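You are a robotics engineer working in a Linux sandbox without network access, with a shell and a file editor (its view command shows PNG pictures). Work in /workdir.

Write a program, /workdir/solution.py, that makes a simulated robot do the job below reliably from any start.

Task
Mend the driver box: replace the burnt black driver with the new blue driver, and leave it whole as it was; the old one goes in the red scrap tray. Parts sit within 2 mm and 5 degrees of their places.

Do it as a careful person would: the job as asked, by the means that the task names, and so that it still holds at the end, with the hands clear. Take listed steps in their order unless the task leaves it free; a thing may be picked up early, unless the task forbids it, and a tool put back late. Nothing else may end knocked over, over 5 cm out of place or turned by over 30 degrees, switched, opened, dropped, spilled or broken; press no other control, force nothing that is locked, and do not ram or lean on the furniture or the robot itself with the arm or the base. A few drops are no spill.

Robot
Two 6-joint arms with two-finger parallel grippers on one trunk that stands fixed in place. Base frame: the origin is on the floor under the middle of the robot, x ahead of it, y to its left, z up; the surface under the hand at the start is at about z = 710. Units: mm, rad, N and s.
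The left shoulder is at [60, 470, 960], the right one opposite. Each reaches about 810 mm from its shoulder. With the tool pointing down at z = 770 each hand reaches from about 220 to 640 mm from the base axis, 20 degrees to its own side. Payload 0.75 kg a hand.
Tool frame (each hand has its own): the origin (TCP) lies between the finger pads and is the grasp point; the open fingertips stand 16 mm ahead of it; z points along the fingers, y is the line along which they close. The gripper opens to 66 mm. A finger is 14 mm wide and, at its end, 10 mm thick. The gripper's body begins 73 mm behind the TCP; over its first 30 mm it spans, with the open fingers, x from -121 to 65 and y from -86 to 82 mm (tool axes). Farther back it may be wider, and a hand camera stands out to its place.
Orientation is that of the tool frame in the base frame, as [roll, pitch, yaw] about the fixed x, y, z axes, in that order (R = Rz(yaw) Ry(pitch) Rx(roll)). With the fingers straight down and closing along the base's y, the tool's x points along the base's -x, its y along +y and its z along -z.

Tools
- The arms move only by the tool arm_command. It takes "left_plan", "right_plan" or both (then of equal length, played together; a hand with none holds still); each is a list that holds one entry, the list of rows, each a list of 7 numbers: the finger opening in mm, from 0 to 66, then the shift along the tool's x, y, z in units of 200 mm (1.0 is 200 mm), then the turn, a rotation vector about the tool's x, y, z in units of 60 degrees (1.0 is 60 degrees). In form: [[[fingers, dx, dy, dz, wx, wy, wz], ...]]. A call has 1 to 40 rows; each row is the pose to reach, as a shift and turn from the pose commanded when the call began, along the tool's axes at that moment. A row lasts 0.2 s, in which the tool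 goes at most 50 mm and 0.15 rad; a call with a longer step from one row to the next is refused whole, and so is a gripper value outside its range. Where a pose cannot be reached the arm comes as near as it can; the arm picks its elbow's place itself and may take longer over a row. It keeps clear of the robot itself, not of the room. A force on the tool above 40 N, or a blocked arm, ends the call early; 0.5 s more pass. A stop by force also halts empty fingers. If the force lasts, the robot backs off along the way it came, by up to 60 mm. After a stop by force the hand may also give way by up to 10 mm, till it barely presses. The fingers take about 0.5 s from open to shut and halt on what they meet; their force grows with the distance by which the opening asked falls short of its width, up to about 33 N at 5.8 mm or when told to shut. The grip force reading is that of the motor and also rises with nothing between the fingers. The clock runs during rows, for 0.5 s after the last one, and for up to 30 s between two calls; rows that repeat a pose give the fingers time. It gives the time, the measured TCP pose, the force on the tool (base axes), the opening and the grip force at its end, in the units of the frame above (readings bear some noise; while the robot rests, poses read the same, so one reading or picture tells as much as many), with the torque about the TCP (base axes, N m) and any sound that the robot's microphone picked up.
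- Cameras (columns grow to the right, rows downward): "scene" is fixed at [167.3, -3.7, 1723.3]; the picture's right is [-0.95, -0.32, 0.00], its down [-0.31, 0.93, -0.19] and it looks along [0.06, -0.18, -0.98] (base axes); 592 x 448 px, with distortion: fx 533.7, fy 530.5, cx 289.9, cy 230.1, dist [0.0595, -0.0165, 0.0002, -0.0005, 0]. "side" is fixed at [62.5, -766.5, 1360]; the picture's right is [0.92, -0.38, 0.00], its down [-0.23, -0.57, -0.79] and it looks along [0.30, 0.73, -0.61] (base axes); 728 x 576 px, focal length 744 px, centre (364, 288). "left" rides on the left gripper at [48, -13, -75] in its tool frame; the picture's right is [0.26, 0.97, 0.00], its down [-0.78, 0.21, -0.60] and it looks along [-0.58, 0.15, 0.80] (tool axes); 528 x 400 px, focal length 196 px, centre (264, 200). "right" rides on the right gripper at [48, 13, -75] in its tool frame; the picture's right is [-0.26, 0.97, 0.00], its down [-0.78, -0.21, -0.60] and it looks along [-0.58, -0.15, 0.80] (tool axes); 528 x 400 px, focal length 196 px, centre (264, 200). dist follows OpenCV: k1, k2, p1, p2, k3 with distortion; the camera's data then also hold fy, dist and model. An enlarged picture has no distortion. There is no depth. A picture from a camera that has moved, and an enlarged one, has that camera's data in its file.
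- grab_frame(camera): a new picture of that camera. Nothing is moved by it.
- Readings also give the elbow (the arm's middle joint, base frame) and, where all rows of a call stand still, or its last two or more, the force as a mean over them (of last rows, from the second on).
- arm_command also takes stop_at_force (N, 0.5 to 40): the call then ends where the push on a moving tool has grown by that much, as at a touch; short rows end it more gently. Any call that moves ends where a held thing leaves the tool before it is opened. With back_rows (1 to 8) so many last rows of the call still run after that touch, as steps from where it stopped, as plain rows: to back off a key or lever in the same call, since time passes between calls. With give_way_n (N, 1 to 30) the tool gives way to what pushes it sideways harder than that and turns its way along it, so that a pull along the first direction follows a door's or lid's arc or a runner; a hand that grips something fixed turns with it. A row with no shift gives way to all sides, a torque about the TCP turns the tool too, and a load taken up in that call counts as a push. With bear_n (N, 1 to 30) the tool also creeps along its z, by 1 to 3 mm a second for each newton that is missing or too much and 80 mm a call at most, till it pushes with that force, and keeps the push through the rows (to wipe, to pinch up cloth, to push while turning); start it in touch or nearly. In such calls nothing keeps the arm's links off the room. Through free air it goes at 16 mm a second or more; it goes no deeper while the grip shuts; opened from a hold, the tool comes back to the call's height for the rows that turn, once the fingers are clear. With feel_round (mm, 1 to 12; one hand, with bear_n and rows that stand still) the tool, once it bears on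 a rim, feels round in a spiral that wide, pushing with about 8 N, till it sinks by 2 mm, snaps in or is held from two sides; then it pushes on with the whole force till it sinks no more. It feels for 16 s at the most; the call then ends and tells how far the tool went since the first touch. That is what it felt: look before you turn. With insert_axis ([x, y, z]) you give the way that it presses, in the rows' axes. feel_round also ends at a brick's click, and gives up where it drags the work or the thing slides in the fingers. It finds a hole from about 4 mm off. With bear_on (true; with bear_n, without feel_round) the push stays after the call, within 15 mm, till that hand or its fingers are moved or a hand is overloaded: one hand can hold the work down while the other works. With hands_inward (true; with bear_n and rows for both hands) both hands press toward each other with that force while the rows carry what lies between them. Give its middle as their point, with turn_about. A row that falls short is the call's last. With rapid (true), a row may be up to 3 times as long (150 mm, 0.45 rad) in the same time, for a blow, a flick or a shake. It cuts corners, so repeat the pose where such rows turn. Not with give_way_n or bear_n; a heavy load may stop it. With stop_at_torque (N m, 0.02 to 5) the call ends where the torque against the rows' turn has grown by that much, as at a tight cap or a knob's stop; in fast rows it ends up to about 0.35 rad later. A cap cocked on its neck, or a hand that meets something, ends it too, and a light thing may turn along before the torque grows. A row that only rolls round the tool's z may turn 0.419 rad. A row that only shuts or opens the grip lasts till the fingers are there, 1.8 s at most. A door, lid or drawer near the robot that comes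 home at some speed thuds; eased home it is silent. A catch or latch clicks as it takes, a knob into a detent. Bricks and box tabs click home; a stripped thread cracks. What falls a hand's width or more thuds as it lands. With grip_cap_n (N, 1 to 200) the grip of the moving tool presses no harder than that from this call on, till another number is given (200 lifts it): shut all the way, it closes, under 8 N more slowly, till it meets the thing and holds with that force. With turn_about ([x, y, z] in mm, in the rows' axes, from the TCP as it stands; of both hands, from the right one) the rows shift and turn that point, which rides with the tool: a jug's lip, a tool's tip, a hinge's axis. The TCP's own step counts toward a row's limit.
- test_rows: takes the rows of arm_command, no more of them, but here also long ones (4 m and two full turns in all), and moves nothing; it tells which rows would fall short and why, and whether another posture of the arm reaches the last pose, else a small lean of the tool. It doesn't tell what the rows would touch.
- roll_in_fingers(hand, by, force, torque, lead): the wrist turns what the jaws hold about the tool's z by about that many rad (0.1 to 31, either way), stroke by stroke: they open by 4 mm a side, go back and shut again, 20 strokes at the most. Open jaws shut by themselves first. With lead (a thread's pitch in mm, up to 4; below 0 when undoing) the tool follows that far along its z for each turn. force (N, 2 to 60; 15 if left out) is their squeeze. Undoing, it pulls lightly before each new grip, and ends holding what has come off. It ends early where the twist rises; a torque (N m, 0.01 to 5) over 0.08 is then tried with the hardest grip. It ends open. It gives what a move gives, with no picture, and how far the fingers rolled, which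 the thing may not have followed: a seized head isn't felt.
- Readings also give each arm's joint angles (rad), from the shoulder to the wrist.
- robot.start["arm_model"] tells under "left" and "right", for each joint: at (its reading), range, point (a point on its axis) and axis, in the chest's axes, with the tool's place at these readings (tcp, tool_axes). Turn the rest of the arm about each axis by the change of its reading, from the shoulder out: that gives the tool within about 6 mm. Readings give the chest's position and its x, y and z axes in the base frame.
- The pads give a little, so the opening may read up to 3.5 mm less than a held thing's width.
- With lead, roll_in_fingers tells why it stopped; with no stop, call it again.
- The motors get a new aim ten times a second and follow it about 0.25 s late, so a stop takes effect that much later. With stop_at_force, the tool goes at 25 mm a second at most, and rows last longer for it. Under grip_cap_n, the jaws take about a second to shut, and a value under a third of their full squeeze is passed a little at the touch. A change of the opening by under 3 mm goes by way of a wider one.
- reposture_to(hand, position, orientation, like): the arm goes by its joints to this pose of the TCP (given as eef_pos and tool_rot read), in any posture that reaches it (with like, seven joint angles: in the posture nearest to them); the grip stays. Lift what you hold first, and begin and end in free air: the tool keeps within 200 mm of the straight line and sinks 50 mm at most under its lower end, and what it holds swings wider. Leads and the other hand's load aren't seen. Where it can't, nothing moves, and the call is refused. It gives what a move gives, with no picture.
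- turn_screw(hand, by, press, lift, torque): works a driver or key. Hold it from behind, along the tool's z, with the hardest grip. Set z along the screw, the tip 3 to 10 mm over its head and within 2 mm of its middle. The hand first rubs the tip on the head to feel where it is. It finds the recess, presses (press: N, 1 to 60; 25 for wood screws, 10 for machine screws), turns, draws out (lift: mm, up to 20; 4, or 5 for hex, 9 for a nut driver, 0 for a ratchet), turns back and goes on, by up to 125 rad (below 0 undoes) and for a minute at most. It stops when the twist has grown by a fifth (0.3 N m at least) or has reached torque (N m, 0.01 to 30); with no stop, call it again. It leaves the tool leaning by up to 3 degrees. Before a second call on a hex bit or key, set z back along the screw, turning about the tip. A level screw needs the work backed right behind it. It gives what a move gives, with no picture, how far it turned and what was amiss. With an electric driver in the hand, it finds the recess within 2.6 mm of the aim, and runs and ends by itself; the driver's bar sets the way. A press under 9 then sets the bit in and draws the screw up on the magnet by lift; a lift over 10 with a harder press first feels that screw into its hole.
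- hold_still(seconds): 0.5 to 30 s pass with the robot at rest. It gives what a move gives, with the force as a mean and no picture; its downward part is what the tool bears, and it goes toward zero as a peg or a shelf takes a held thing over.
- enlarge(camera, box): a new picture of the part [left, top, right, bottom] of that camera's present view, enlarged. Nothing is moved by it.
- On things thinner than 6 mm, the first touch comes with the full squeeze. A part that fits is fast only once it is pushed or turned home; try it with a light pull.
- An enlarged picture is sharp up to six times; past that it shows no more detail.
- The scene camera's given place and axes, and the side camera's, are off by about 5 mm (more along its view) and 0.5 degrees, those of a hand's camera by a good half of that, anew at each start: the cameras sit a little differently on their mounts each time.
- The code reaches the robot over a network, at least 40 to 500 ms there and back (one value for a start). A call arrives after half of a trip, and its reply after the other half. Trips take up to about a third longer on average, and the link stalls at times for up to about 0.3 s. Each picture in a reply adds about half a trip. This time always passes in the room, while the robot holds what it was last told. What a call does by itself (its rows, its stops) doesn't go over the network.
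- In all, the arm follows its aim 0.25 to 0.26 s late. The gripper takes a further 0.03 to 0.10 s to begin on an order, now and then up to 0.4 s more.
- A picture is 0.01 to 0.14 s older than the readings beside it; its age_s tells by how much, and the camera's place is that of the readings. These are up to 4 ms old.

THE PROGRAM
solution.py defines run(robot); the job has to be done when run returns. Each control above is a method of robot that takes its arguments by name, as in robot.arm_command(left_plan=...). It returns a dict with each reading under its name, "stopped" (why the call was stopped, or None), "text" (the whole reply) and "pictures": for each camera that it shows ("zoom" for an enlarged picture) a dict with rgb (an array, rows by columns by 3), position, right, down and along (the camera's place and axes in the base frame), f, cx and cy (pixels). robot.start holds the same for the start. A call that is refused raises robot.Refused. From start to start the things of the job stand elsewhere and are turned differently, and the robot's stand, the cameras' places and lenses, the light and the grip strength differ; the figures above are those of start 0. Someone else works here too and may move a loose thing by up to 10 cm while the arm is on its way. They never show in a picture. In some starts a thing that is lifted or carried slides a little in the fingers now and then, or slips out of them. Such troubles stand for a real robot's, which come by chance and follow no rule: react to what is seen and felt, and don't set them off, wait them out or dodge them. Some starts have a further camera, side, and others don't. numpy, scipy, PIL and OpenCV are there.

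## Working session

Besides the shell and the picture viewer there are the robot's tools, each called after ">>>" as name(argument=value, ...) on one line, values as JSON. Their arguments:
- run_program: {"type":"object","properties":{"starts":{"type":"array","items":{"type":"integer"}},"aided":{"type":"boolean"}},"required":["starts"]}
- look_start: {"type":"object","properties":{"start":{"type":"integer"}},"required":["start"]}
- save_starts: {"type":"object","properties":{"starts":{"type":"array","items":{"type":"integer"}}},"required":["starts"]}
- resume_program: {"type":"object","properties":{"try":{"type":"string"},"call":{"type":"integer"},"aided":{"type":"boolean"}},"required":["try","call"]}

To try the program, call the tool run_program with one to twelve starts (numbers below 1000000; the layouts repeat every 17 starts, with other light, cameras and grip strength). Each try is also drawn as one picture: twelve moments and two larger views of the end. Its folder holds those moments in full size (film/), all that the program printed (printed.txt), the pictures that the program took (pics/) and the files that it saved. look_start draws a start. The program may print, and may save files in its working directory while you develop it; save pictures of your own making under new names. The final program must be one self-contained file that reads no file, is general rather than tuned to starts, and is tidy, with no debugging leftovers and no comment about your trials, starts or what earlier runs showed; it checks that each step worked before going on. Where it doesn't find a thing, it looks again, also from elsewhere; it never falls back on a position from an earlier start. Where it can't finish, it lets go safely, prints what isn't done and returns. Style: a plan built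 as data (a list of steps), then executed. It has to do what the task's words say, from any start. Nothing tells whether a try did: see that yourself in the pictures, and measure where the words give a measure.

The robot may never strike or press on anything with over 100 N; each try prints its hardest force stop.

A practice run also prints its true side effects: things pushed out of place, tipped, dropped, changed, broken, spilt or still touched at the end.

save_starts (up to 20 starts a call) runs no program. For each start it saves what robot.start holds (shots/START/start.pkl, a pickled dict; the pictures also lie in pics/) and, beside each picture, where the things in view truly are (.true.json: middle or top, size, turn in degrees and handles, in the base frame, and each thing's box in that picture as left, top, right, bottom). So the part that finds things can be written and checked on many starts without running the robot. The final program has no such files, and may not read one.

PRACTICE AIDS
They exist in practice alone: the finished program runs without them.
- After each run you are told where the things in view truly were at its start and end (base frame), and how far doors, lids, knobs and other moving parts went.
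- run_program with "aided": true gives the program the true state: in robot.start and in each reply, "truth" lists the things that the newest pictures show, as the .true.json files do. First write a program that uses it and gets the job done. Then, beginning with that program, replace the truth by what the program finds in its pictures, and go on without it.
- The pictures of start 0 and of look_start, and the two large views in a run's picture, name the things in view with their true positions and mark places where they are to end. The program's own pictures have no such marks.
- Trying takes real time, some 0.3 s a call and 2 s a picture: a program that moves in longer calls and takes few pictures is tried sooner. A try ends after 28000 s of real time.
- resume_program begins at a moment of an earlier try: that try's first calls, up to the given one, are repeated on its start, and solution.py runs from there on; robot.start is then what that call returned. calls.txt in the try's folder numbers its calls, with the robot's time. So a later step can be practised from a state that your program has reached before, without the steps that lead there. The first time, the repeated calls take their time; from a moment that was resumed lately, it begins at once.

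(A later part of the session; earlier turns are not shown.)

View /tmp/sc0.png

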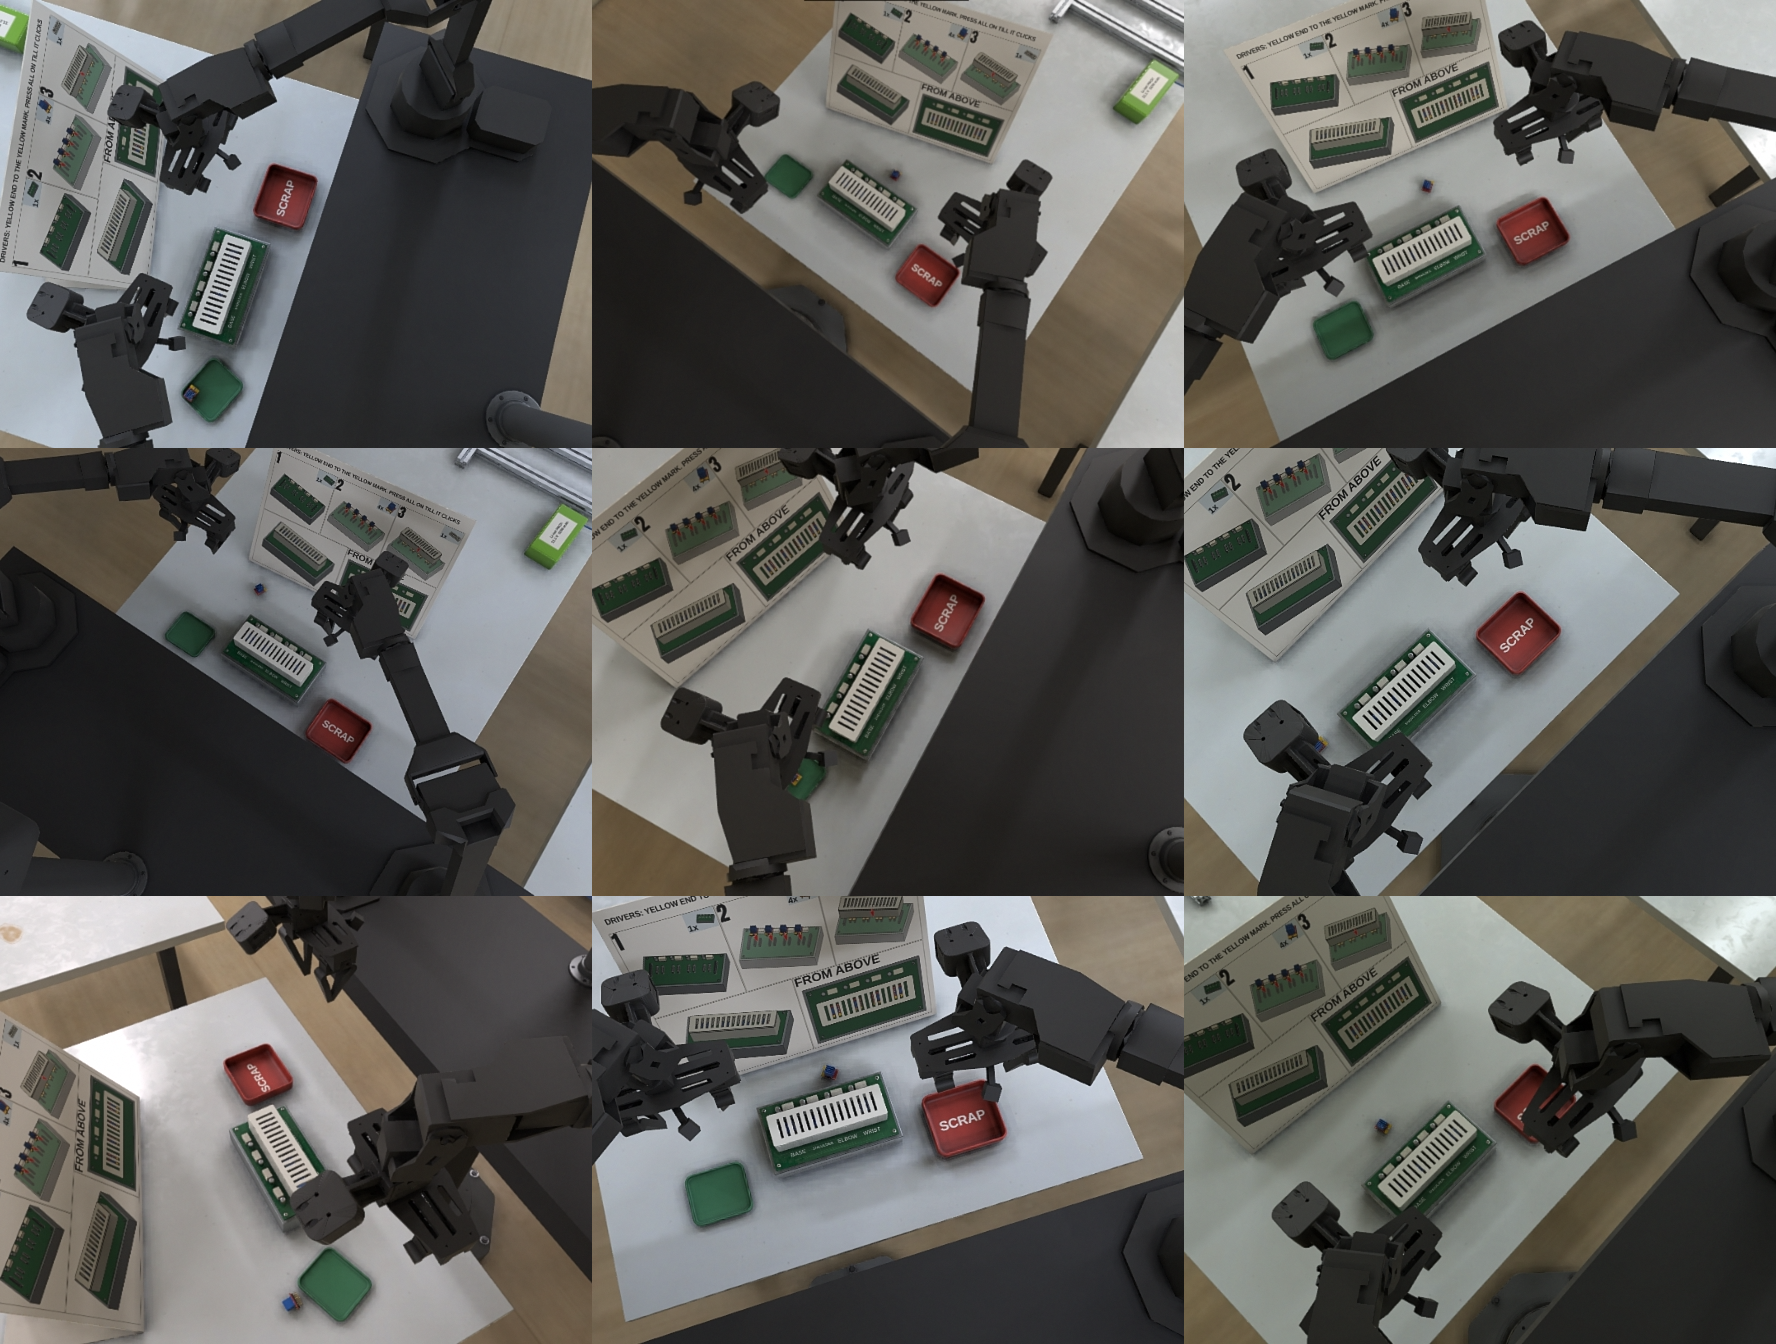

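View /tmp/sc9.png

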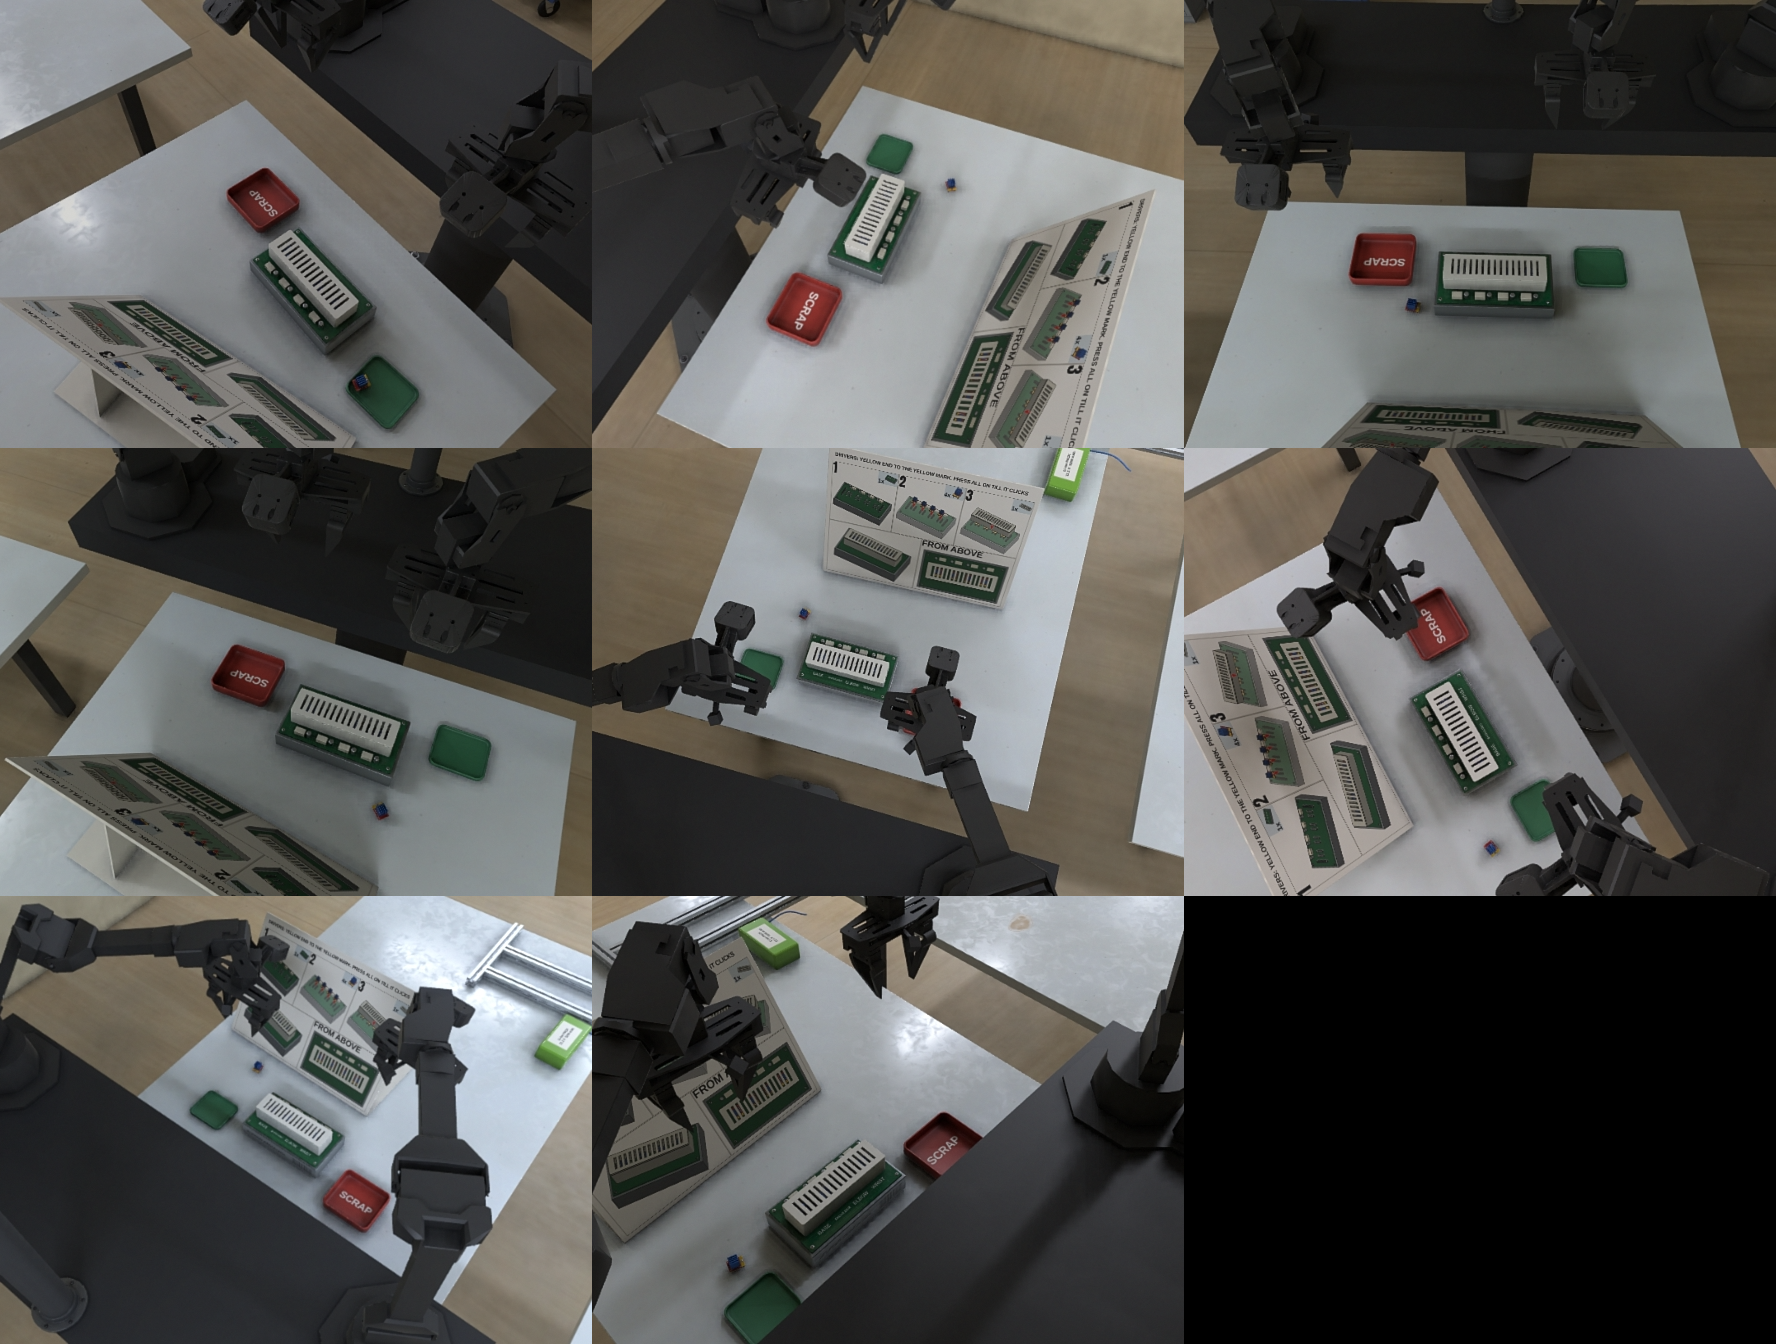

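View /tmp/sd0.png

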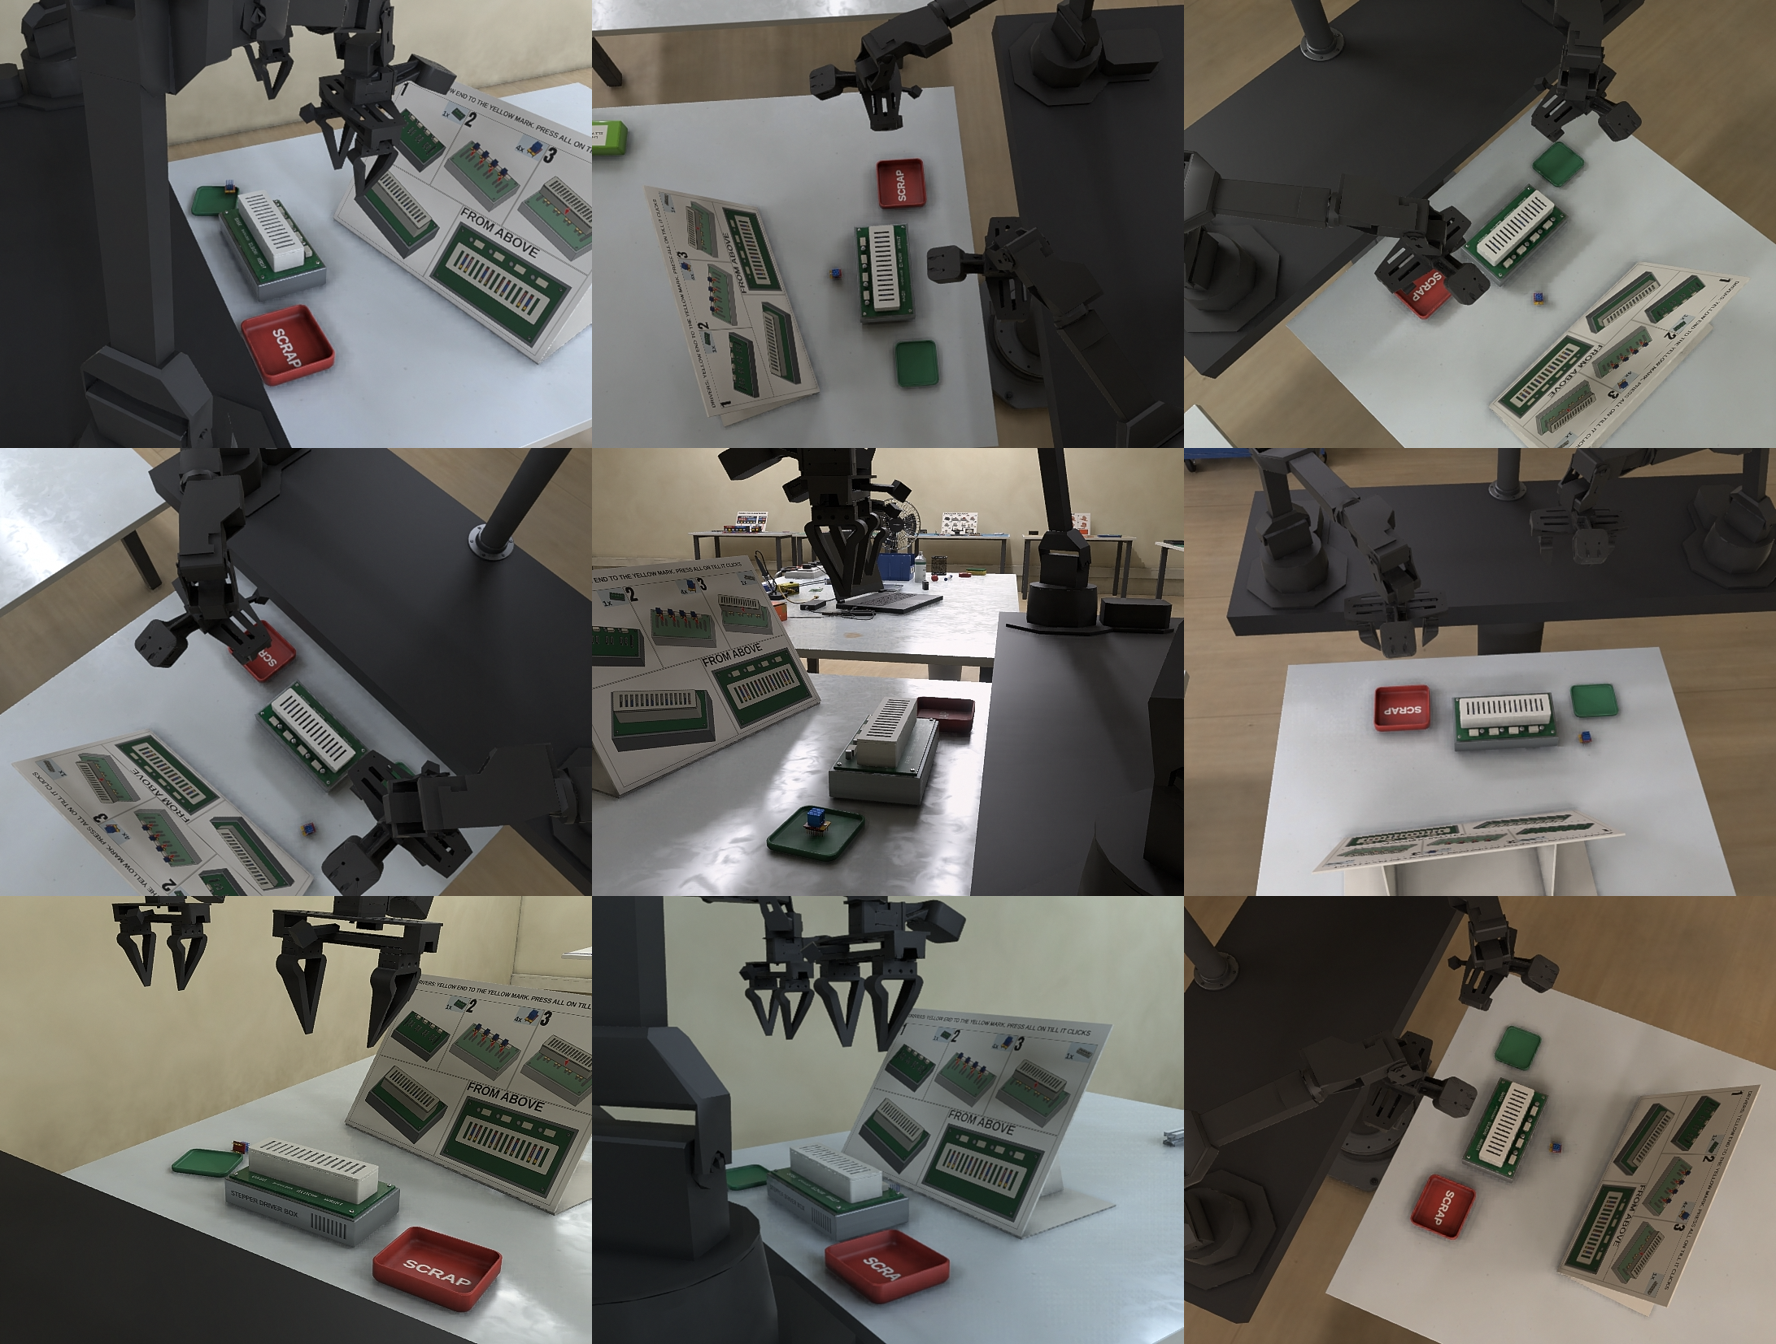

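>>> save_starts(starts=[17,18,19,20,21,22,23,24,25,26,27,28,29,30,31,32,33,40,57,74])

```text
shots/17: start.pkl, pics/000_scene.true.json, pics/000_right.true.json, pics/000_left.true.json, pics/000_side.true.json
shots/18: start.pkl, pics/000_scene.true.json, pics/000_right.true.json, pics/000_left.true.json, pics/000_side.true.json
shots/19: start.pkl, pics/000_scene.true.json, pics/000_right.true.json, pics/000_left.true.json, pics/000_side.true.json
shots/20: start.pkl, pics/000_scene.true.json, pics/000_right.true.json, pics/000_left.true.json, pics/000_side.true.json
shots/21: start.pkl, pics/000_scene.true.json, pics/000_right.true.json, pics/000_left.true.json, pics/000_side.true.json
shots/22: start.pkl, pics/000_scene.true.json, pics/000_right.true.json, pics/000_left.true.json, pics/000_side.true.json
shots/23: start.pkl, pics/000_scene.true.json, pics/000_right.true.json, pics/000_left.true.json, pics/000_side.true.json
shots/24: start.pkl, pics/000_scene.true.json, pics/000_right.true.json, pics/000_left.true.json, pics/000_side.true.json
shots/25: start.pkl, pics/000_scene.true.json, pics/000_right.true.json, pics/000_left.true.json, pics/000_side.true.json
shots/26: start.pkl, pics/000_scene.true.json, pics/000_right.true.json, pics/000_left.true.json, pics/000_side.true.json
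shots/27: start.pkl, pics/000_scene.true.json, pics/000_right.true.json, pics/000_left.true.json, pics/000_side.true.json
shots/28: start.pkl, pics/000_scene.true.json, pics/000_right.true.json, pics/000_left.true.json, pics/000_side.true.json
shots/29: start.pkl, pics/000_scene.true.json, pics/000_right.true.json, pics/000_left.true.json, pics/000_side.true.json
shots/30: start.pkl, pics/000_scene.true.json, pics/000_right.true.json, pics/000_left.true.json, pics/000_side.true.json
shots/31: start.pkl, pics/000_scene.true.json, pics/000_right.true.json, pics/000_left.true.json, pics/000_side.true.json
shots/32: start.pkl, pics/000_scene.true.json, pics/000_right.true.json, pics/000_left.true.json, pics/000_side.true.json
shots/33: start.pkl, pics/000_scene.true.json, pics/000_right.true.json, pics/000_left.true.json, pics/000_side.true.json
shots/40: start.pkl, pics/000_scene.true.json, pics/000_right.true.json, pics/000_left.true.json, pics/000_side.true.json
shots/57: start.pkl, pics/000_scene.true.json, pics/000_right.true.json, pics/000_left.true.json, pics/000_side.true.json
shots/74: start.pkl, pics/000_scene.true.json, pics/000_right.true.json, pics/000_left.true.json, pics/000_side.true.json
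```

```bash
cd /workdir; python3 -c "
import json,pickle,os
for s in sorted(map(int,os.listdir('shots')),key=lambda s:(s%17,s)):
    t=json.load(open(f'shots/{s}/pics/000_scene.true.json'))
    d=pickle.load(open(f'shots/{s}/start.pkl','rb'))
    b=[x for x in t['things'] if x['name']=='stepper driver box']
    n=[x for x in t['things'] if x['name']=='blue driver' and x['centre'][2]<750]
    k=[x for x in t['things'] if x['name'].startswith('burnt')]
    g=[x for x in t['things'] if x['name'].startswith('green')]
    print(s,s%17,len(d['pictures']),[(x['centre'],x['yaw']) for x in b],[(x['centre'],x['yaw'],x['tilt']) for x in n],[x['centre'] for x in k],[x['centre'] for x in g],d['pictures']['scene']['position'].round(),d['pictures']['scene']['f'])
"
cat > solution.py <<'E'
import numpy as np
def proj(p,X):
    d=np.array(X)-p['position']; z=d@p['along']
    return p['cx']+p['f']*(d@p['right'])/z, p['cy']+p['f']*(d@p['down'])/z
def run(robot):
    T=robot.start['truth']
    print(T)
    for cam in ('scene','side'):
        p=robot.start['pictures'][cam]
        for t in T:
            if 'centre' not in t: continue
            if t['name']=='leaflet': r=170
            elif t['name']=='stepper driver box': r=70
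            elif t['name']=='blue driver' and t['centre'][2]<750: r=30
            else: continue
            u,v=proj(p,t['centre'])
            try:
                o=robot.enlarge(camera=cam,box=[int(max(0,u-r)),int(max(0,v-r)),int(min(p['rgb'].shape[1],u+r)),int(min(p['rgb'].shape[0],v+r))])
                z=o['pictures']['zoom']
                print(cam,t['name'],{k:(v if k!='rgb' else v.shape) for k,v in z.items()},o['text'])
            except robot.Refused as e: print(e)
E
```

```text
0 0 4 [([305.0, -60.0, 736.0], -90.0)] [([299.0, 138.0, 726.0], -18.0, 0)] [[305.0, -79.0, 768.0]] [[267.0, 122.0, 714.0]] [ 167.   -4. 1723.] 533.7
17 0 4 [([305.0, -60.0, 736.0], -90.0)] [([299.0, 138.0, 726.0], -18.0, 0)] [[305.0, -79.0, 768.0]] [[267.0, 122.0, 714.0]] [  -7. -442. 2001.] 607.9
1 1 4 [([455.0, -60.0, 736.0], -90.0)] [([554.0, -67.0, 722.0], 93.0, 0)] [[455.0, -79.0, 768.0]] [[405.0, 130.0, 714.0]] [ 231. -267. 1656.] 436.9
18 1 4 [([455.0, -60.0, 736.0], -90.0)] [([554.0, -67.0, 722.0], 93.0, 0)] [[455.0, -79.0, 768.0]] [[405.0, 130.0, 714.0]] [ -26.  -88. 1954.] 607.9
2 2 4 [([355.0, -10.0, 736.0], -90.0)] [([481.0, -77.0, 722.0], 46.0, 0)] [[355.0, -29.0, 768.0]] [[305.0, 180.0, 714.0]] [ 129.    0. 1647.] 511.3
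19 2 4 [([355.0, -10.0, 736.0], -90.0)] [([481.0, -77.0, 722.0], 46.0, 0)] [[355.0, -29.0, 768.0]] [[305.0, 180.0, 714.0]] [ 156. -140. 1659.] 464.3
3 3 4 [([305.0, 40.0, 736.0], -90.0)] [([430.0, 165.0, 722.0], 66.0, 0)] [[305.0, 21.0, 768.0]] [[255.0, 230.0, 714.0]] [ -38. -233. 1958.] 607.9
20 3 4 [([305.0, 40.0, 736.0], -90.0)] [([430.0, 165.0, 722.0], 66.0, 0)] [[305.0, 21.0, 768.0]] [[255.0, 230.0, 714.0]] [  73. -182. 1627.] 467.6
4 4 4 [([305.0, -10.0, 736.0], -90.0)] [([348.0, 173.0, 726.0], -99.0, 0)] [[305.0, -29.0, 768.0]] [[348.0, 173.0, 714.0]] [ 206.  117. 1663.] 550.6
21 4 4 [([305.0, -10.0, 736.0], -90.0)] [([348.0, 173.0, 726.0], -99.0, 0)] [[305.0, -29.0, 768.0]] [[348.0, 173.0, 714.0]] [ 162.   85. 1662.] 503.7
5 5 4 [([405.0, -60.0, 736.0], -90.0)] [([448.0, 95.0, 722.0], 3.0, 0)] [[405.0, -79.0, 768.0]] [[355.0, 130.0, 714.0]] [ 222.  -36. 1687.] 607.9
22 5 4 [([405.0, -60.0, 736.0], -90.0)] [([448.0, 95.0, 722.0], 3.0, 0)] [[405.0, -79.0, 768.0]] [[355.0, 130.0, 714.0]] [ 234. -308. 1664.] 512.9
6 6 4 [([455.0, 40.0, 736.0], -90.0)] [([548.0, 242.0, 718.0], 2.0, 100)] [[455.0, 21.0, 768.0]] [[479.0, 246.0, 714.0]] [ 653.  430. 1532.] 542.8
23 6 4 [([455.0, 40.0, 736.0], -90.0)] [([548.0, 242.0, 718.0], 2.0, 100)] [[455.0, 21.0, 768.0]] [[479.0, 246.0, 714.0]] [ 364.  274. 1629.] 568.5
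40 6 4 [([455.0, 40.0, 736.0], -90.0)] [([548.0, 242.0, 718.0], 2.0, 100)] [[455.0, 21.0, 768.0]] [[479.0, 246.0, 714.0]] [ 5.980e+02 -2.000e+00  2.016e+03] 607.9
57 6 4 [([455.0, 40.0, 736.0], -90.0)] [([548.0, 242.0, 718.0], 2.0, 100)] [[455.0, 21.0, 768.0]] [[479.0, 246.0, 714.0]] [ 341.  242. 1636.] 567.8
74 6 4 [([455.0, 40.0, 736.0], -90.0)] [([548.0, 242.0, 718.0], 2.0, 100)] [[455.0, 21.0, 768.0]] [[479.0, 246.0, 714.0]] [ 387.   40. 1673.] 499.0
7 7 4 [([405.0, -60.0, 736.0], -90.0)] [([491.0, -83.0, 722.0], 146.0, 0)] [[405.0, -79.0, 768.0]] [[355.0, 130.0, 714.0]] [ 148.  -63. 1640.] 607.9
24 7 4 [([405.0, -60.0, 736.0], -90.0)] [([491.0, -83.0, 722.0], 146.0, 0)] [[405.0, -79.0, 768.0]] [[355.0, 130.0, 714.0]] [ 167.  -38. 1645.] 607.9
8 8 4 [([455.0, -60.0, 736.0], -90.0)] [([563.0, -56.0, 722.0], -75.0, 0)] [[455.0, -79.0, 768.0]] [[405.0, 130.0, 714.0]] [ 255.   56. 1655.] 578.7
25 8 4 [([455.0, -60.0, 736.0], -90.0)] [([563.0, -55.0, 722.0], -75.0, 0)] [[455.0, -79.0, 768.0]] [[405.0, 130.0, 714.0]] [ 169. -305. 1630.] 495.4
9 9 4 [([455.0, -60.0, 736.0], -90.0)] [([496.0, 109.0, 726.0], -106.0, 0)] [[455.0, -79.0, 768.0]] [[477.0, 137.0, 714.0]] [ 732.  229. 1542.] 534.4
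26 9 4 [([455.0, -60.0, 736.0], -90.0)] [([496.0, 109.0, 726.0], -106.0, 0)] [[455.0, -79.0, 768.0]] [[477.0, 137.0, 714.0]] [ 217. -185. 1661.] 490.4
10 10 4 [([405.0, 90.0, 736.0], -90.0)] [([504.0, 247.0, 722.0], 32.0, 0)] [[405.0, 71.0, 768.0]] [[355.0, 280.0, 714.0]] [ 613. -367. 1560.] 508.2
27 10 4 [([405.0, 90.0, 736.0], -90.0)] [([504.0, 247.0, 722.0], 32.0, 0)] [[405.0, 71.0, 768.0]] [[355.0, 280.0, 714.0]] [ 136.   66. 1682.] 516.9
11 11 4 [([455.0, -10.0, 736.0], -90.0)] [([497.0, -148.0, 722.0], 172.0, 0)] [[455.0, -29.0, 768.0]] [[405.0, 180.0, 714.0]] [ 914.  -24. 1528.] 523.4
28 11 4 [([455.0, -10.0, 736.0], -90.0)] [([497.0, -148.0, 722.0], 172.0, 0)] [[455.0, -29.0, 768.0]] [[405.0, 180.0, 714.0]] [ 618.  139. 1652.] 501.8
12 12 4 [([355.0, 40.0, 736.0], -90.0)] [([455.0, 139.0, 722.0], -45.0, 0)] [[355.0, 21.0, 768.0]] [[305.0, 230.0, 714.0]] [ 757.  121. 1495.] 507.7
29 12 4 [([355.0, 40.0, 736.0], -90.0)] [([455.0, 139.0, 722.0], -45.0, 0)] [[355.0, 21.0, 768.0]] [[305.0, 230.0, 714.0]] [ 130.   89. 1629.] 520.6
13 13 4 [([455.0, -110.0, 736.0], -90.0)] [([555.0, 23.0, 722.0], 77.0, 0)] [[455.0, -129.0, 768.0]] [[405.0, 80.0, 714.0]] [ 148. -271. 2007.] 607.9
30 13 4 [([455.0, -110.0, 736.0], -90.0)] [([555.0, 23.0, 722.0], 77.0, 0)] [[455.0, -129.0, 768.0]] [[405.0, 80.0, 714.0]] [  98.  -88. 1998.] 607.9
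14 14 4 [([405.0, -60.0, 736.0], -90.0)] [([463.0, 144.0, 722.0], -170.0, 0)] [[405.0, -79.0, 768.0]] [[355.0, 130.0, 714.0]] [ 380.  -38. 1699.] 537.8
31 14 4 [([405.0, -60.0, 736.0], -90.0)] [([463.0, 144.0, 722.0], -170.0, 0)] [[405.0, -79.0, 768.0]] [[355.0, 130.0, 714.0]] [ 593. -208. 1647.] 504.3
15 15 4 [([355.0, -60.0, 736.0], -90.0)] [([460.0, 126.0, 722.0], -84.0, 0)] [[355.0, -79.0, 768.0]] [[305.0, 130.0, 714.0]] [-232. -496. 1851.] 607.9
32 15 4 [([355.0, -60.0, 736.0], -90.0)] [([460.0, 126.0, 722.0], -84.0, 0)] [[355.0, -79.0, 768.0]] [[305.0, 130.0, 714.0]] [ 280. -151. 1712.] 607.9
16 16 4 [([305.0, -60.0, 736.0], -90.0)] [([338.0, 117.0, 722.0], -21.0, 0)] [[305.0, -79.0, 768.0]] [[255.0, 130.0, 714.0]] [ -96.  239. 1551.] 599.4
33 16 4 [([305.0, -60.0, 736.0], -90.0)] [([338.0, 117.0, 722.0], -21.0, 0)] [[305.0, -79.0, 768.0]] [[255.0, 130.0, 714.0]] [ 166.   -5. 1696.] 546.7
```

>>> run_program(starts=[7], aided=true)

```text
start 7: the program ran to its end; ended at 2 s after 6 calls; force stops 0; side effects: none; picture: runs/003_start7/film.png
truly, at the start (base frame, mm): blue driver middle [405.0, -3.0, 768.0], turned -90.0 degrees; blue driver middle [405.0, -41.0, 768.0], turned -90.0 degrees; blue driver middle [491.0, -83.0, 722.0], turned 146.0 degrees; blue driver middle [405.0, -117.0, 768.0], turned -90.0 degrees; white slotted hood middle [405.0, -60.0, 770.0], turned -90.0 degrees; burnt black driver middle [405.0, -79.0, 768.0], turned -90.0 degrees; red scrap tray top [355.0, -260.0, 714.0], turned -90.0 degrees; green spares tray middle [355.0, 130.0, 714.0], turned -90.0 degrees; red scrap tray middle [355.0, -260.0, 722.0], turned -90.0 degrees; stepper driver box middle [405.0, -60.0, 736.0], turned -90.0 degrees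; leaflet middle [631.0, -68.0, 843.0], turned -89.0 degrees
truly, at the end (base frame, mm): blue driver middle [405.0, -3.0, 768.0], turned -90.0 degrees; blue driver middle [405.0, -41.0, 768.0], turned -90.0 degrees; blue driver middle [491.0, -83.0, 722.0], turned 146.0 degrees; blue driver middle [405.0, -117.0, 768.0], turned -90.0 degrees; white slotted hood middle [405.0, -60.0, 770.0], turned -90.0 degrees; burnt black driver middle [405.0, -79.0, 768.0], turned -90.0 degrees; red scrap tray top [355.0, -260.0, 714.0], turned -90.0 degrees; green spares tray middle [355.0, 130.0, 714.0], turned -90.0 degrees; red scrap tray middle [355.0, -260.0, 722.0], turned -90.0 degrees; stepper driver box middle [405.0, -60.0, 736.0], turned -90.0 degrees; leaflet middle [631.0, -68.0, 843.0], turned -89.0 degrees
een spares tray', 'centre': [355.0, 130.0, 714.0], 'size': [90.0, 80.0, 9.0], 'yaw': -90.0, 'tilt': 0, 'foot_top_z': [710.0, 719.0]}, {'name': 'red scrap tray', 'centre': [355.0, -260.0, 722.0], 'size': [110.0, 100.0, 25.0], 'yaw': -90.0, 'tilt': 0, 'foot_top_z': [710.0, 735.0]}, {'name': 'stepper driver box', 'centre': [405.0, -60.0, 736.0], 'size': [200.0, 110.0, 53.0], 'yaw': -90.0, 'tilt': 0, 'foot_top_z': [710.0, 763.0]}, {'name': 'leaflet', 'centre': [631.0, -68.0, 843.0], 'size': [420.0, 193.0, 265.0], 'yaw': -89.0, 'tilt': 0, 'foot_top_z': [710.0, 975.0]}]
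scene blue driver {'position': array([ 148.1,  -63.2, 1640. ]), 'right': array([-0.2951, -0.9555,  0.    ]), 'down': array([-0.9236,  0.2852, -0.2562]), 'along': array([ 0.2448, -0.0756, -0.9666]), 'f': 4539.3, 'cx': 682.8, 'cy': 638.7, 'age_s': 0.084, 'rgb': (450, 592, 3)} 7.47 times; it has an f, cx and cy of its own
scene stepper driver box {'position': array([ 148.1,  -63.2, 1640. ]), 'right': array([-0.2951, -0.9555,  0.    ]), 'down': array([-0.9236,  0.2852, -0.2562]), 'along': array([ 0.2448, -0.0756, -0.9666]), 'f': 1946.2, 'cx': 461.5, 'cy': 235.1, 'age_s': 0.08, 'rgb': (450, 592, 3)} 3.20 times; it has an f, cx and cy of its own
scene leaflet {'position': array([ 148.1,  -63.2, 1640. ]), 'right': array([-0.2951, -0.9555,  0.    ]), 'down': array([-0.9236,  0.2852, -0.2562]), 'along': array([ 0.2448, -0.0756, -0.9666]), 'f': 1067.8, 'cx': 460.1, 'cy': 404.1, 'age_s': 0.085, 'rgb': (450, 592, 3)} 1.76 times; it has an f, cx and cy of its own
side blue driver {'position': array([  -4.2, -784.9, 1050.8]), 'right': array([ 0.8264, -0.5631,  0.    ]), 'down': array([-0.139 , -0.2041, -0.969 ]), 'along': array([ 0.5456,  0.8008, -0.2469]), 'f': 7596.2, 'cx': 248.8, 'cy': -595.2, 'age_s': 0.097, 'rgb': (576, 728, 3)} 9.60 times; it has an f, cx and cy of its own
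side stepper driver box {'position': array([  -4.2, -784.9, 1050.8]), 'right': array([ 0.8264, -0.5631,  0.    ]), 'down': array([-0.139 , -0.2041, -0.969 ]), 'along': array([ 0.5456,  0.8008, -0.2469]), 'f': 3255.5, 'cx': 623.2, 'cy': -78.2, 'age_s': 0.089, 'rgb': (576, 728, 3)} 4.11 times; it has an f, cx and cy of its own
side leaflet {'position': array([  -4.2, -784.9, 1050.8]), 'right': array([ 0.8264, -0.5631,  0.    ]), 'down': array([-0.139 , -0.2041, -0.969 ]), 'along': array([ 0.5456,  0.8008, -0.2469]), 'f': 1340.5, 'cx': 198.0, 'cy': 335.4, 'age_s': 0.085, 'rgb': (576, 728, 3)} 1.69 times; it has an f, cx and cy of its own
```

```bash
cd /workdir; ls -R runs/003_start7; cat runs/003_start7/calls.txt
cat > mont.py <<'E'
import sys
from PIL import Image
out=sys.argv[1]; nc=int(sys.argv[2]); w=int(sys.argv[3]); fs=sys.argv[4:]
ims=[Image.open(f).convert('RGB') for f in fs]
ims=[i.resize((w,int(i.height*w/i.width)),Image.LANCZOS) for i in ims]
h=max(i.height for i in ims)
M=Image.new('RGB',(w*nc,h*((len(ims)+nc-1)//nc)))
for k,i in enumerate(ims): M.paste(i,((k%nc)*w,(k//nc)*h))
M.save(out)
E
python3 mont.py /tmp/m.png 3 640 runs/003_start7/pics/*zoom*.png
```

```text
runs/003_start7:
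calls.txt
film
film.png
pics
printed.txt
solution.py

runs/003_start7/film:
00_0s.png
01_0s.png
02_0s.png
03_0s.png
04_0s.png
05_0s.png
06_2s.png
07_2s.png
08_2s.png
09_2s.png
10_2s.png
11_2s.png

runs/003_start7/pics:
000_left.json
000_left.png
000_right.json
000_right.png
000_scene.json
000_scene.png
000_side.json
000_side.png
001_zoom.json
001_zoom.png
002_zoom.json
002_zoom.png
003_zoom.json
003_zoom.png
004_zoom.json
004_zoom.png
005_zoom.json
005_zoom.png
006_zoom.json
006_zoom.png
1 0.2 s enlarge
2 0.4 s enlarge
3 0.7 s enlarge
4 0.9 s enlarge
5 1.2 s enlarge
6 1.4 s enlarge
```

View /tmp/m.png

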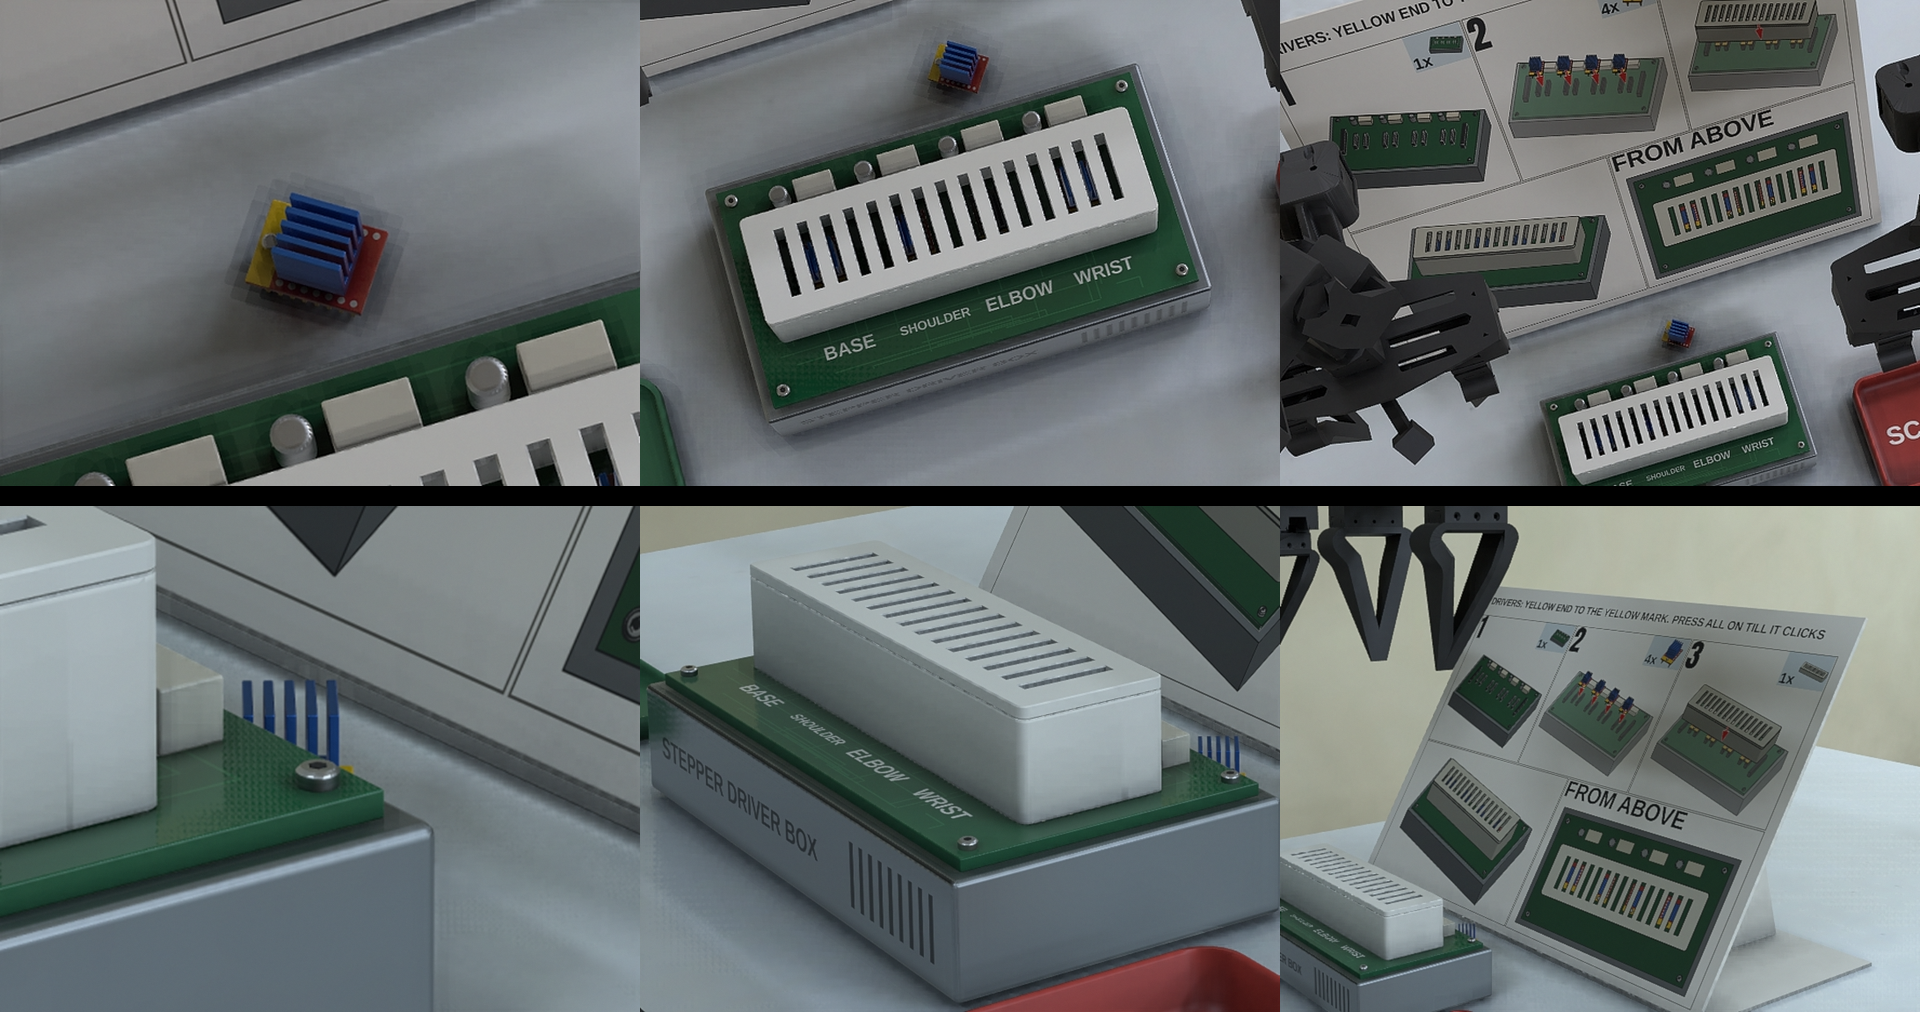

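```bash
cd /workdir; cat > solution.py <<'E'
import numpy as np
def proj(p,X):
    d=np.array(X)-p['position']; z=d@p['along']
    return p['cx']+p['f']*(d@p['right'])/z, p['cy']+p['f']*(d@p['down'])/z
def run(robot):
    T=robot.start['truth']
    for cam in ('scene','side'):
        p=robot.start['pictures'][cam]
        for t in T:
            if t['name']=='blue driver' and t['centre'][2]<750: r=30
            else: continue
            u,v=proj(p,t['centre'])
            o=robot.enlarge(camera=cam,box=[int(max(0,u-r)),int(max(0,v-r)),int(min(p['rgb'].shape[1],u+r)),int(min(p['rgb'].shape[0],v+r))])
    t=[t for t in T if t['name']=='stepper driver box'][0]
    if t['centre'][:2]==[305.0,-10.0]:
        for b in ([0,185,100,260],[60,165,170,250],[150,155,260,240],[120,250,270,360]):
            robot.enlarge(camera='side',box=b)
E
```

```text
(no output)
```

>>> run_program(starts=[4,6,23,0], aided=true)

```text
start 4: the program ran to its end; ended at 2 s after 6 calls; force stops 0; side effects: none; picture: runs/004_start4/film.png
truly, at the start (base frame, mm): blue driver middle [305.0, 47.0, 768.0], turned -90.0 degrees; blue driver middle [305.0, 9.0, 768.0], turned -90.0 degrees; blue driver middle [348.0, 173.0, 726.0], turned -99.0 degrees; blue driver middle [305.0, -67.0, 768.0], turned -90.0 degrees; white slotted hood middle [305.0, -10.0, 770.0], turned -90.0 degrees; burnt black driver middle [305.0, -29.0, 768.0], turned -90.0 degrees; red scrap tray top [255.0, -210.0, 714.0], turned -90.0 degrees; green spares tray middle [348.0, 173.0, 714.0], turned -99.0 degrees; red scrap tray middle [255.0, -210.0, 722.0], turned -90.0 degrees; stepper driver box middle [305.0, -10.0, 736.0], turned -90.0 degrees; leaflet middle [631.0, -90.0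, 843.0], turned -108.0 degrees
truly, at the end (base frame, mm): blue driver middle [305.0, 47.0, 768.0], turned -90.0 degrees; blue driver middle [305.0, 9.0, 768.0], turned -90.0 degrees; blue driver middle [348.0, 173.0, 726.0], turned -99.0 degrees; blue driver middle [305.0, -67.0, 768.0], turned -90.0 degrees; white slotted hood middle [305.0, -10.0, 770.0], turned -90.0 degrees; burnt black driver middle [305.0, -29.0, 768.0], turned -90.0 degrees; red scrap tray top [255.0, -210.0, 714.0], turned -90.0 degrees; green spares tray middle [348.0, 173.0, 714.0], turned -99.0 degrees; red scrap tray middle [255.0, -210.0, 722.0], turned -90.0 degrees; stepper driver box middle [305.0, -10.0, 736.0], turned -90.0 degrees; leaflet middle [631.0, -90.0, 843.0], turned -108.0 degrees

start 6: the program ran to its end; ended at 0 s after 2 calls; force stops 0; side effects: none; picture: runs/004_start6/film.png
truly, at the start (base frame, mm): blue driver middle [455.0, 97.0, 768.0], turned -90.0 degrees; blue driver middle [455.0, 59.0, 768.0], turned -90.0 degrees; blue driver middle [548.0, 242.0, 718.0], turned 2.0 degrees; blue driver middle [455.0, -17.0, 768.0], turned -90.0 degrees; white slotted hood middle [455.0, 40.0, 770.0], turned -90.0 degrees; burnt black driver middle [455.0, 21.0, 768.0], turned -90.0 degrees; red scrap tray top [405.0, -160.0, 714.0], turned -90.0 degrees; green spares tray middle [479.0, 246.0, 714.0], turned -70.0 degrees; red scrap tray middle [405.0, -160.0, 722.0], turned -90.0 degrees; stepper driver box middle [455.0, 40.0, 736.0], turned -90.0 degrees
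truly, at the end (base frame, mm): blue driver middle [455.0, 97.0, 768.0], turned -90.0 degrees; blue driver middle [455.0, 59.0, 768.0], turned -90.0 degrees; blue driver middle [548.0, 242.0, 718.0], turned 2.0 degrees; blue driver middle [455.0, -17.0, 768.0], turned -90.0 degrees; white slotted hood middle [455.0, 40.0, 770.0], turned -90.0 degrees; burnt black driver middle [455.0, 21.0, 768.0], turned -90.0 degrees; red scrap tray top [405.0, -160.0, 714.0], turned -90.0 degrees; green spares tray middle [479.0, 246.0, 714.0], turned -70.0 degrees; red scrap tray middle [405.0, -160.0, 722.0], turned -90.0 degrees; stepper driver box middle [455.0, 40.0, 736.0], turned -90.0 degrees

start 23: the program ran to its end; ended at 1 s after 2 calls; force stops 0; side effects: none; picture: runs/004_start23/film.png
truly, at the start (base frame, mm): blue driver middle [455.0, 97.0, 768.0], turned -90.0 degrees; blue driver middle [455.0, 59.0, 768.0], turned -90.0 degrees; blue driver middle [548.0, 242.0, 718.0], turned 2.0 degrees; blue driver middle [455.0, -17.0, 768.0], turned -90.0 degrees; white slotted hood middle [455.0, 40.0, 770.0], turned -90.0 degrees; burnt black driver middle [455.0, 21.0, 768.0], turned -90.0 degrees; red scrap tray top [405.0, -160.0, 714.0], turned -90.0 degrees; red scrap tray middle [405.0, -160.0, 722.0], turned -90.0 degrees; green spares tray middle [479.0, 246.0, 714.0], turned -70.0 degrees; stepper driver box middle [455.0, 40.0, 736.0], turned -90.0 degrees
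truly, at the end (base frame, mm): blue driver middle [455.0, 97.0, 768.0], turned -90.0 degrees; blue driver middle [455.0, 59.0, 768.0], turned -90.0 degrees; blue driver middle [548.0, 242.0, 718.0], turned 2.0 degrees; blue driver middle [455.0, -17.0, 768.0], turned -90.0 degrees; white slotted hood middle [455.0, 40.0, 770.0], turned -90.0 degrees; burnt black driver middle [455.0, 21.0, 768.0], turned -90.0 degrees; red scrap tray top [405.0, -160.0, 714.0], turned -90.0 degrees; red scrap tray middle [405.0, -160.0, 722.0], turned -90.0 degrees; green spares tray middle [479.0, 246.0, 714.0], turned -70.0 degrees; stepper driver box middle [455.0, 40.0, 736.0], turned -90.0 degrees

start 0: the program ran to its end; ended at 1 s after 2 calls; force stops 0; side effects: none; picture: runs/004_start0/film.png
truly, at the start (base frame, mm): blue driver middle [305.0, -3.0, 768.0], turned -90.0 degrees; blue driver middle [305.0, -41.0, 768.0], turned -90.0 degrees; blue driver middle [299.0, 138.0, 726.0], turned -18.0 degrees; blue driver middle [305.0, -117.0, 768.0], turned -90.0 degrees; white slotted hood middle [305.0, -60.0, 770.0], turned -90.0 degrees; burnt black driver middle [305.0, -79.0, 768.0], turned -90.0 degrees; red scrap tray top [255.0, -260.0, 714.0], turned -90.0 degrees; red scrap tray middle [255.0, -260.0, 722.0], turned -90.0 degrees; stepper driver box middle [305.0, -60.0, 736.0], turned -90.0 degrees; green spares tray middle [267.0, 122.0, 714.0], turned -114.0 degrees; leaflet middle [590.0, -185.0, 843.0], turned -75.0 degrees
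truly, at the end (base frame, mm): blue driver middle [305.0, -3.0, 768.0], turned -90.0 degrees; blue driver middle [305.0, -41.0, 768.0], turned -90.0 degrees; blue driver middle [299.0, 138.0, 726.0], turned -18.0 degrees; blue driver middle [305.0, -117.0, 768.0], turned -90.0 degrees; white slotted hood middle [305.0, -60.0, 770.0], turned -90.0 degrees; burnt black driver middle [305.0, -79.0, 768.0], turned -90.0 degrees; red scrap tray top [255.0, -260.0, 714.0], turned -90.0 degrees; stepper driver box middle [305.0, -60.0, 736.0], turned -90.0 degrees; red scrap tray middle [255.0, -260.0, 722.0], turned -90.0 degrees; green spares tray middle [267.0, 122.0, 714.0], turned -114.0 degrees; leaflet middle [590.0, -185.0, 843.0], turned -75.0 degrees
```

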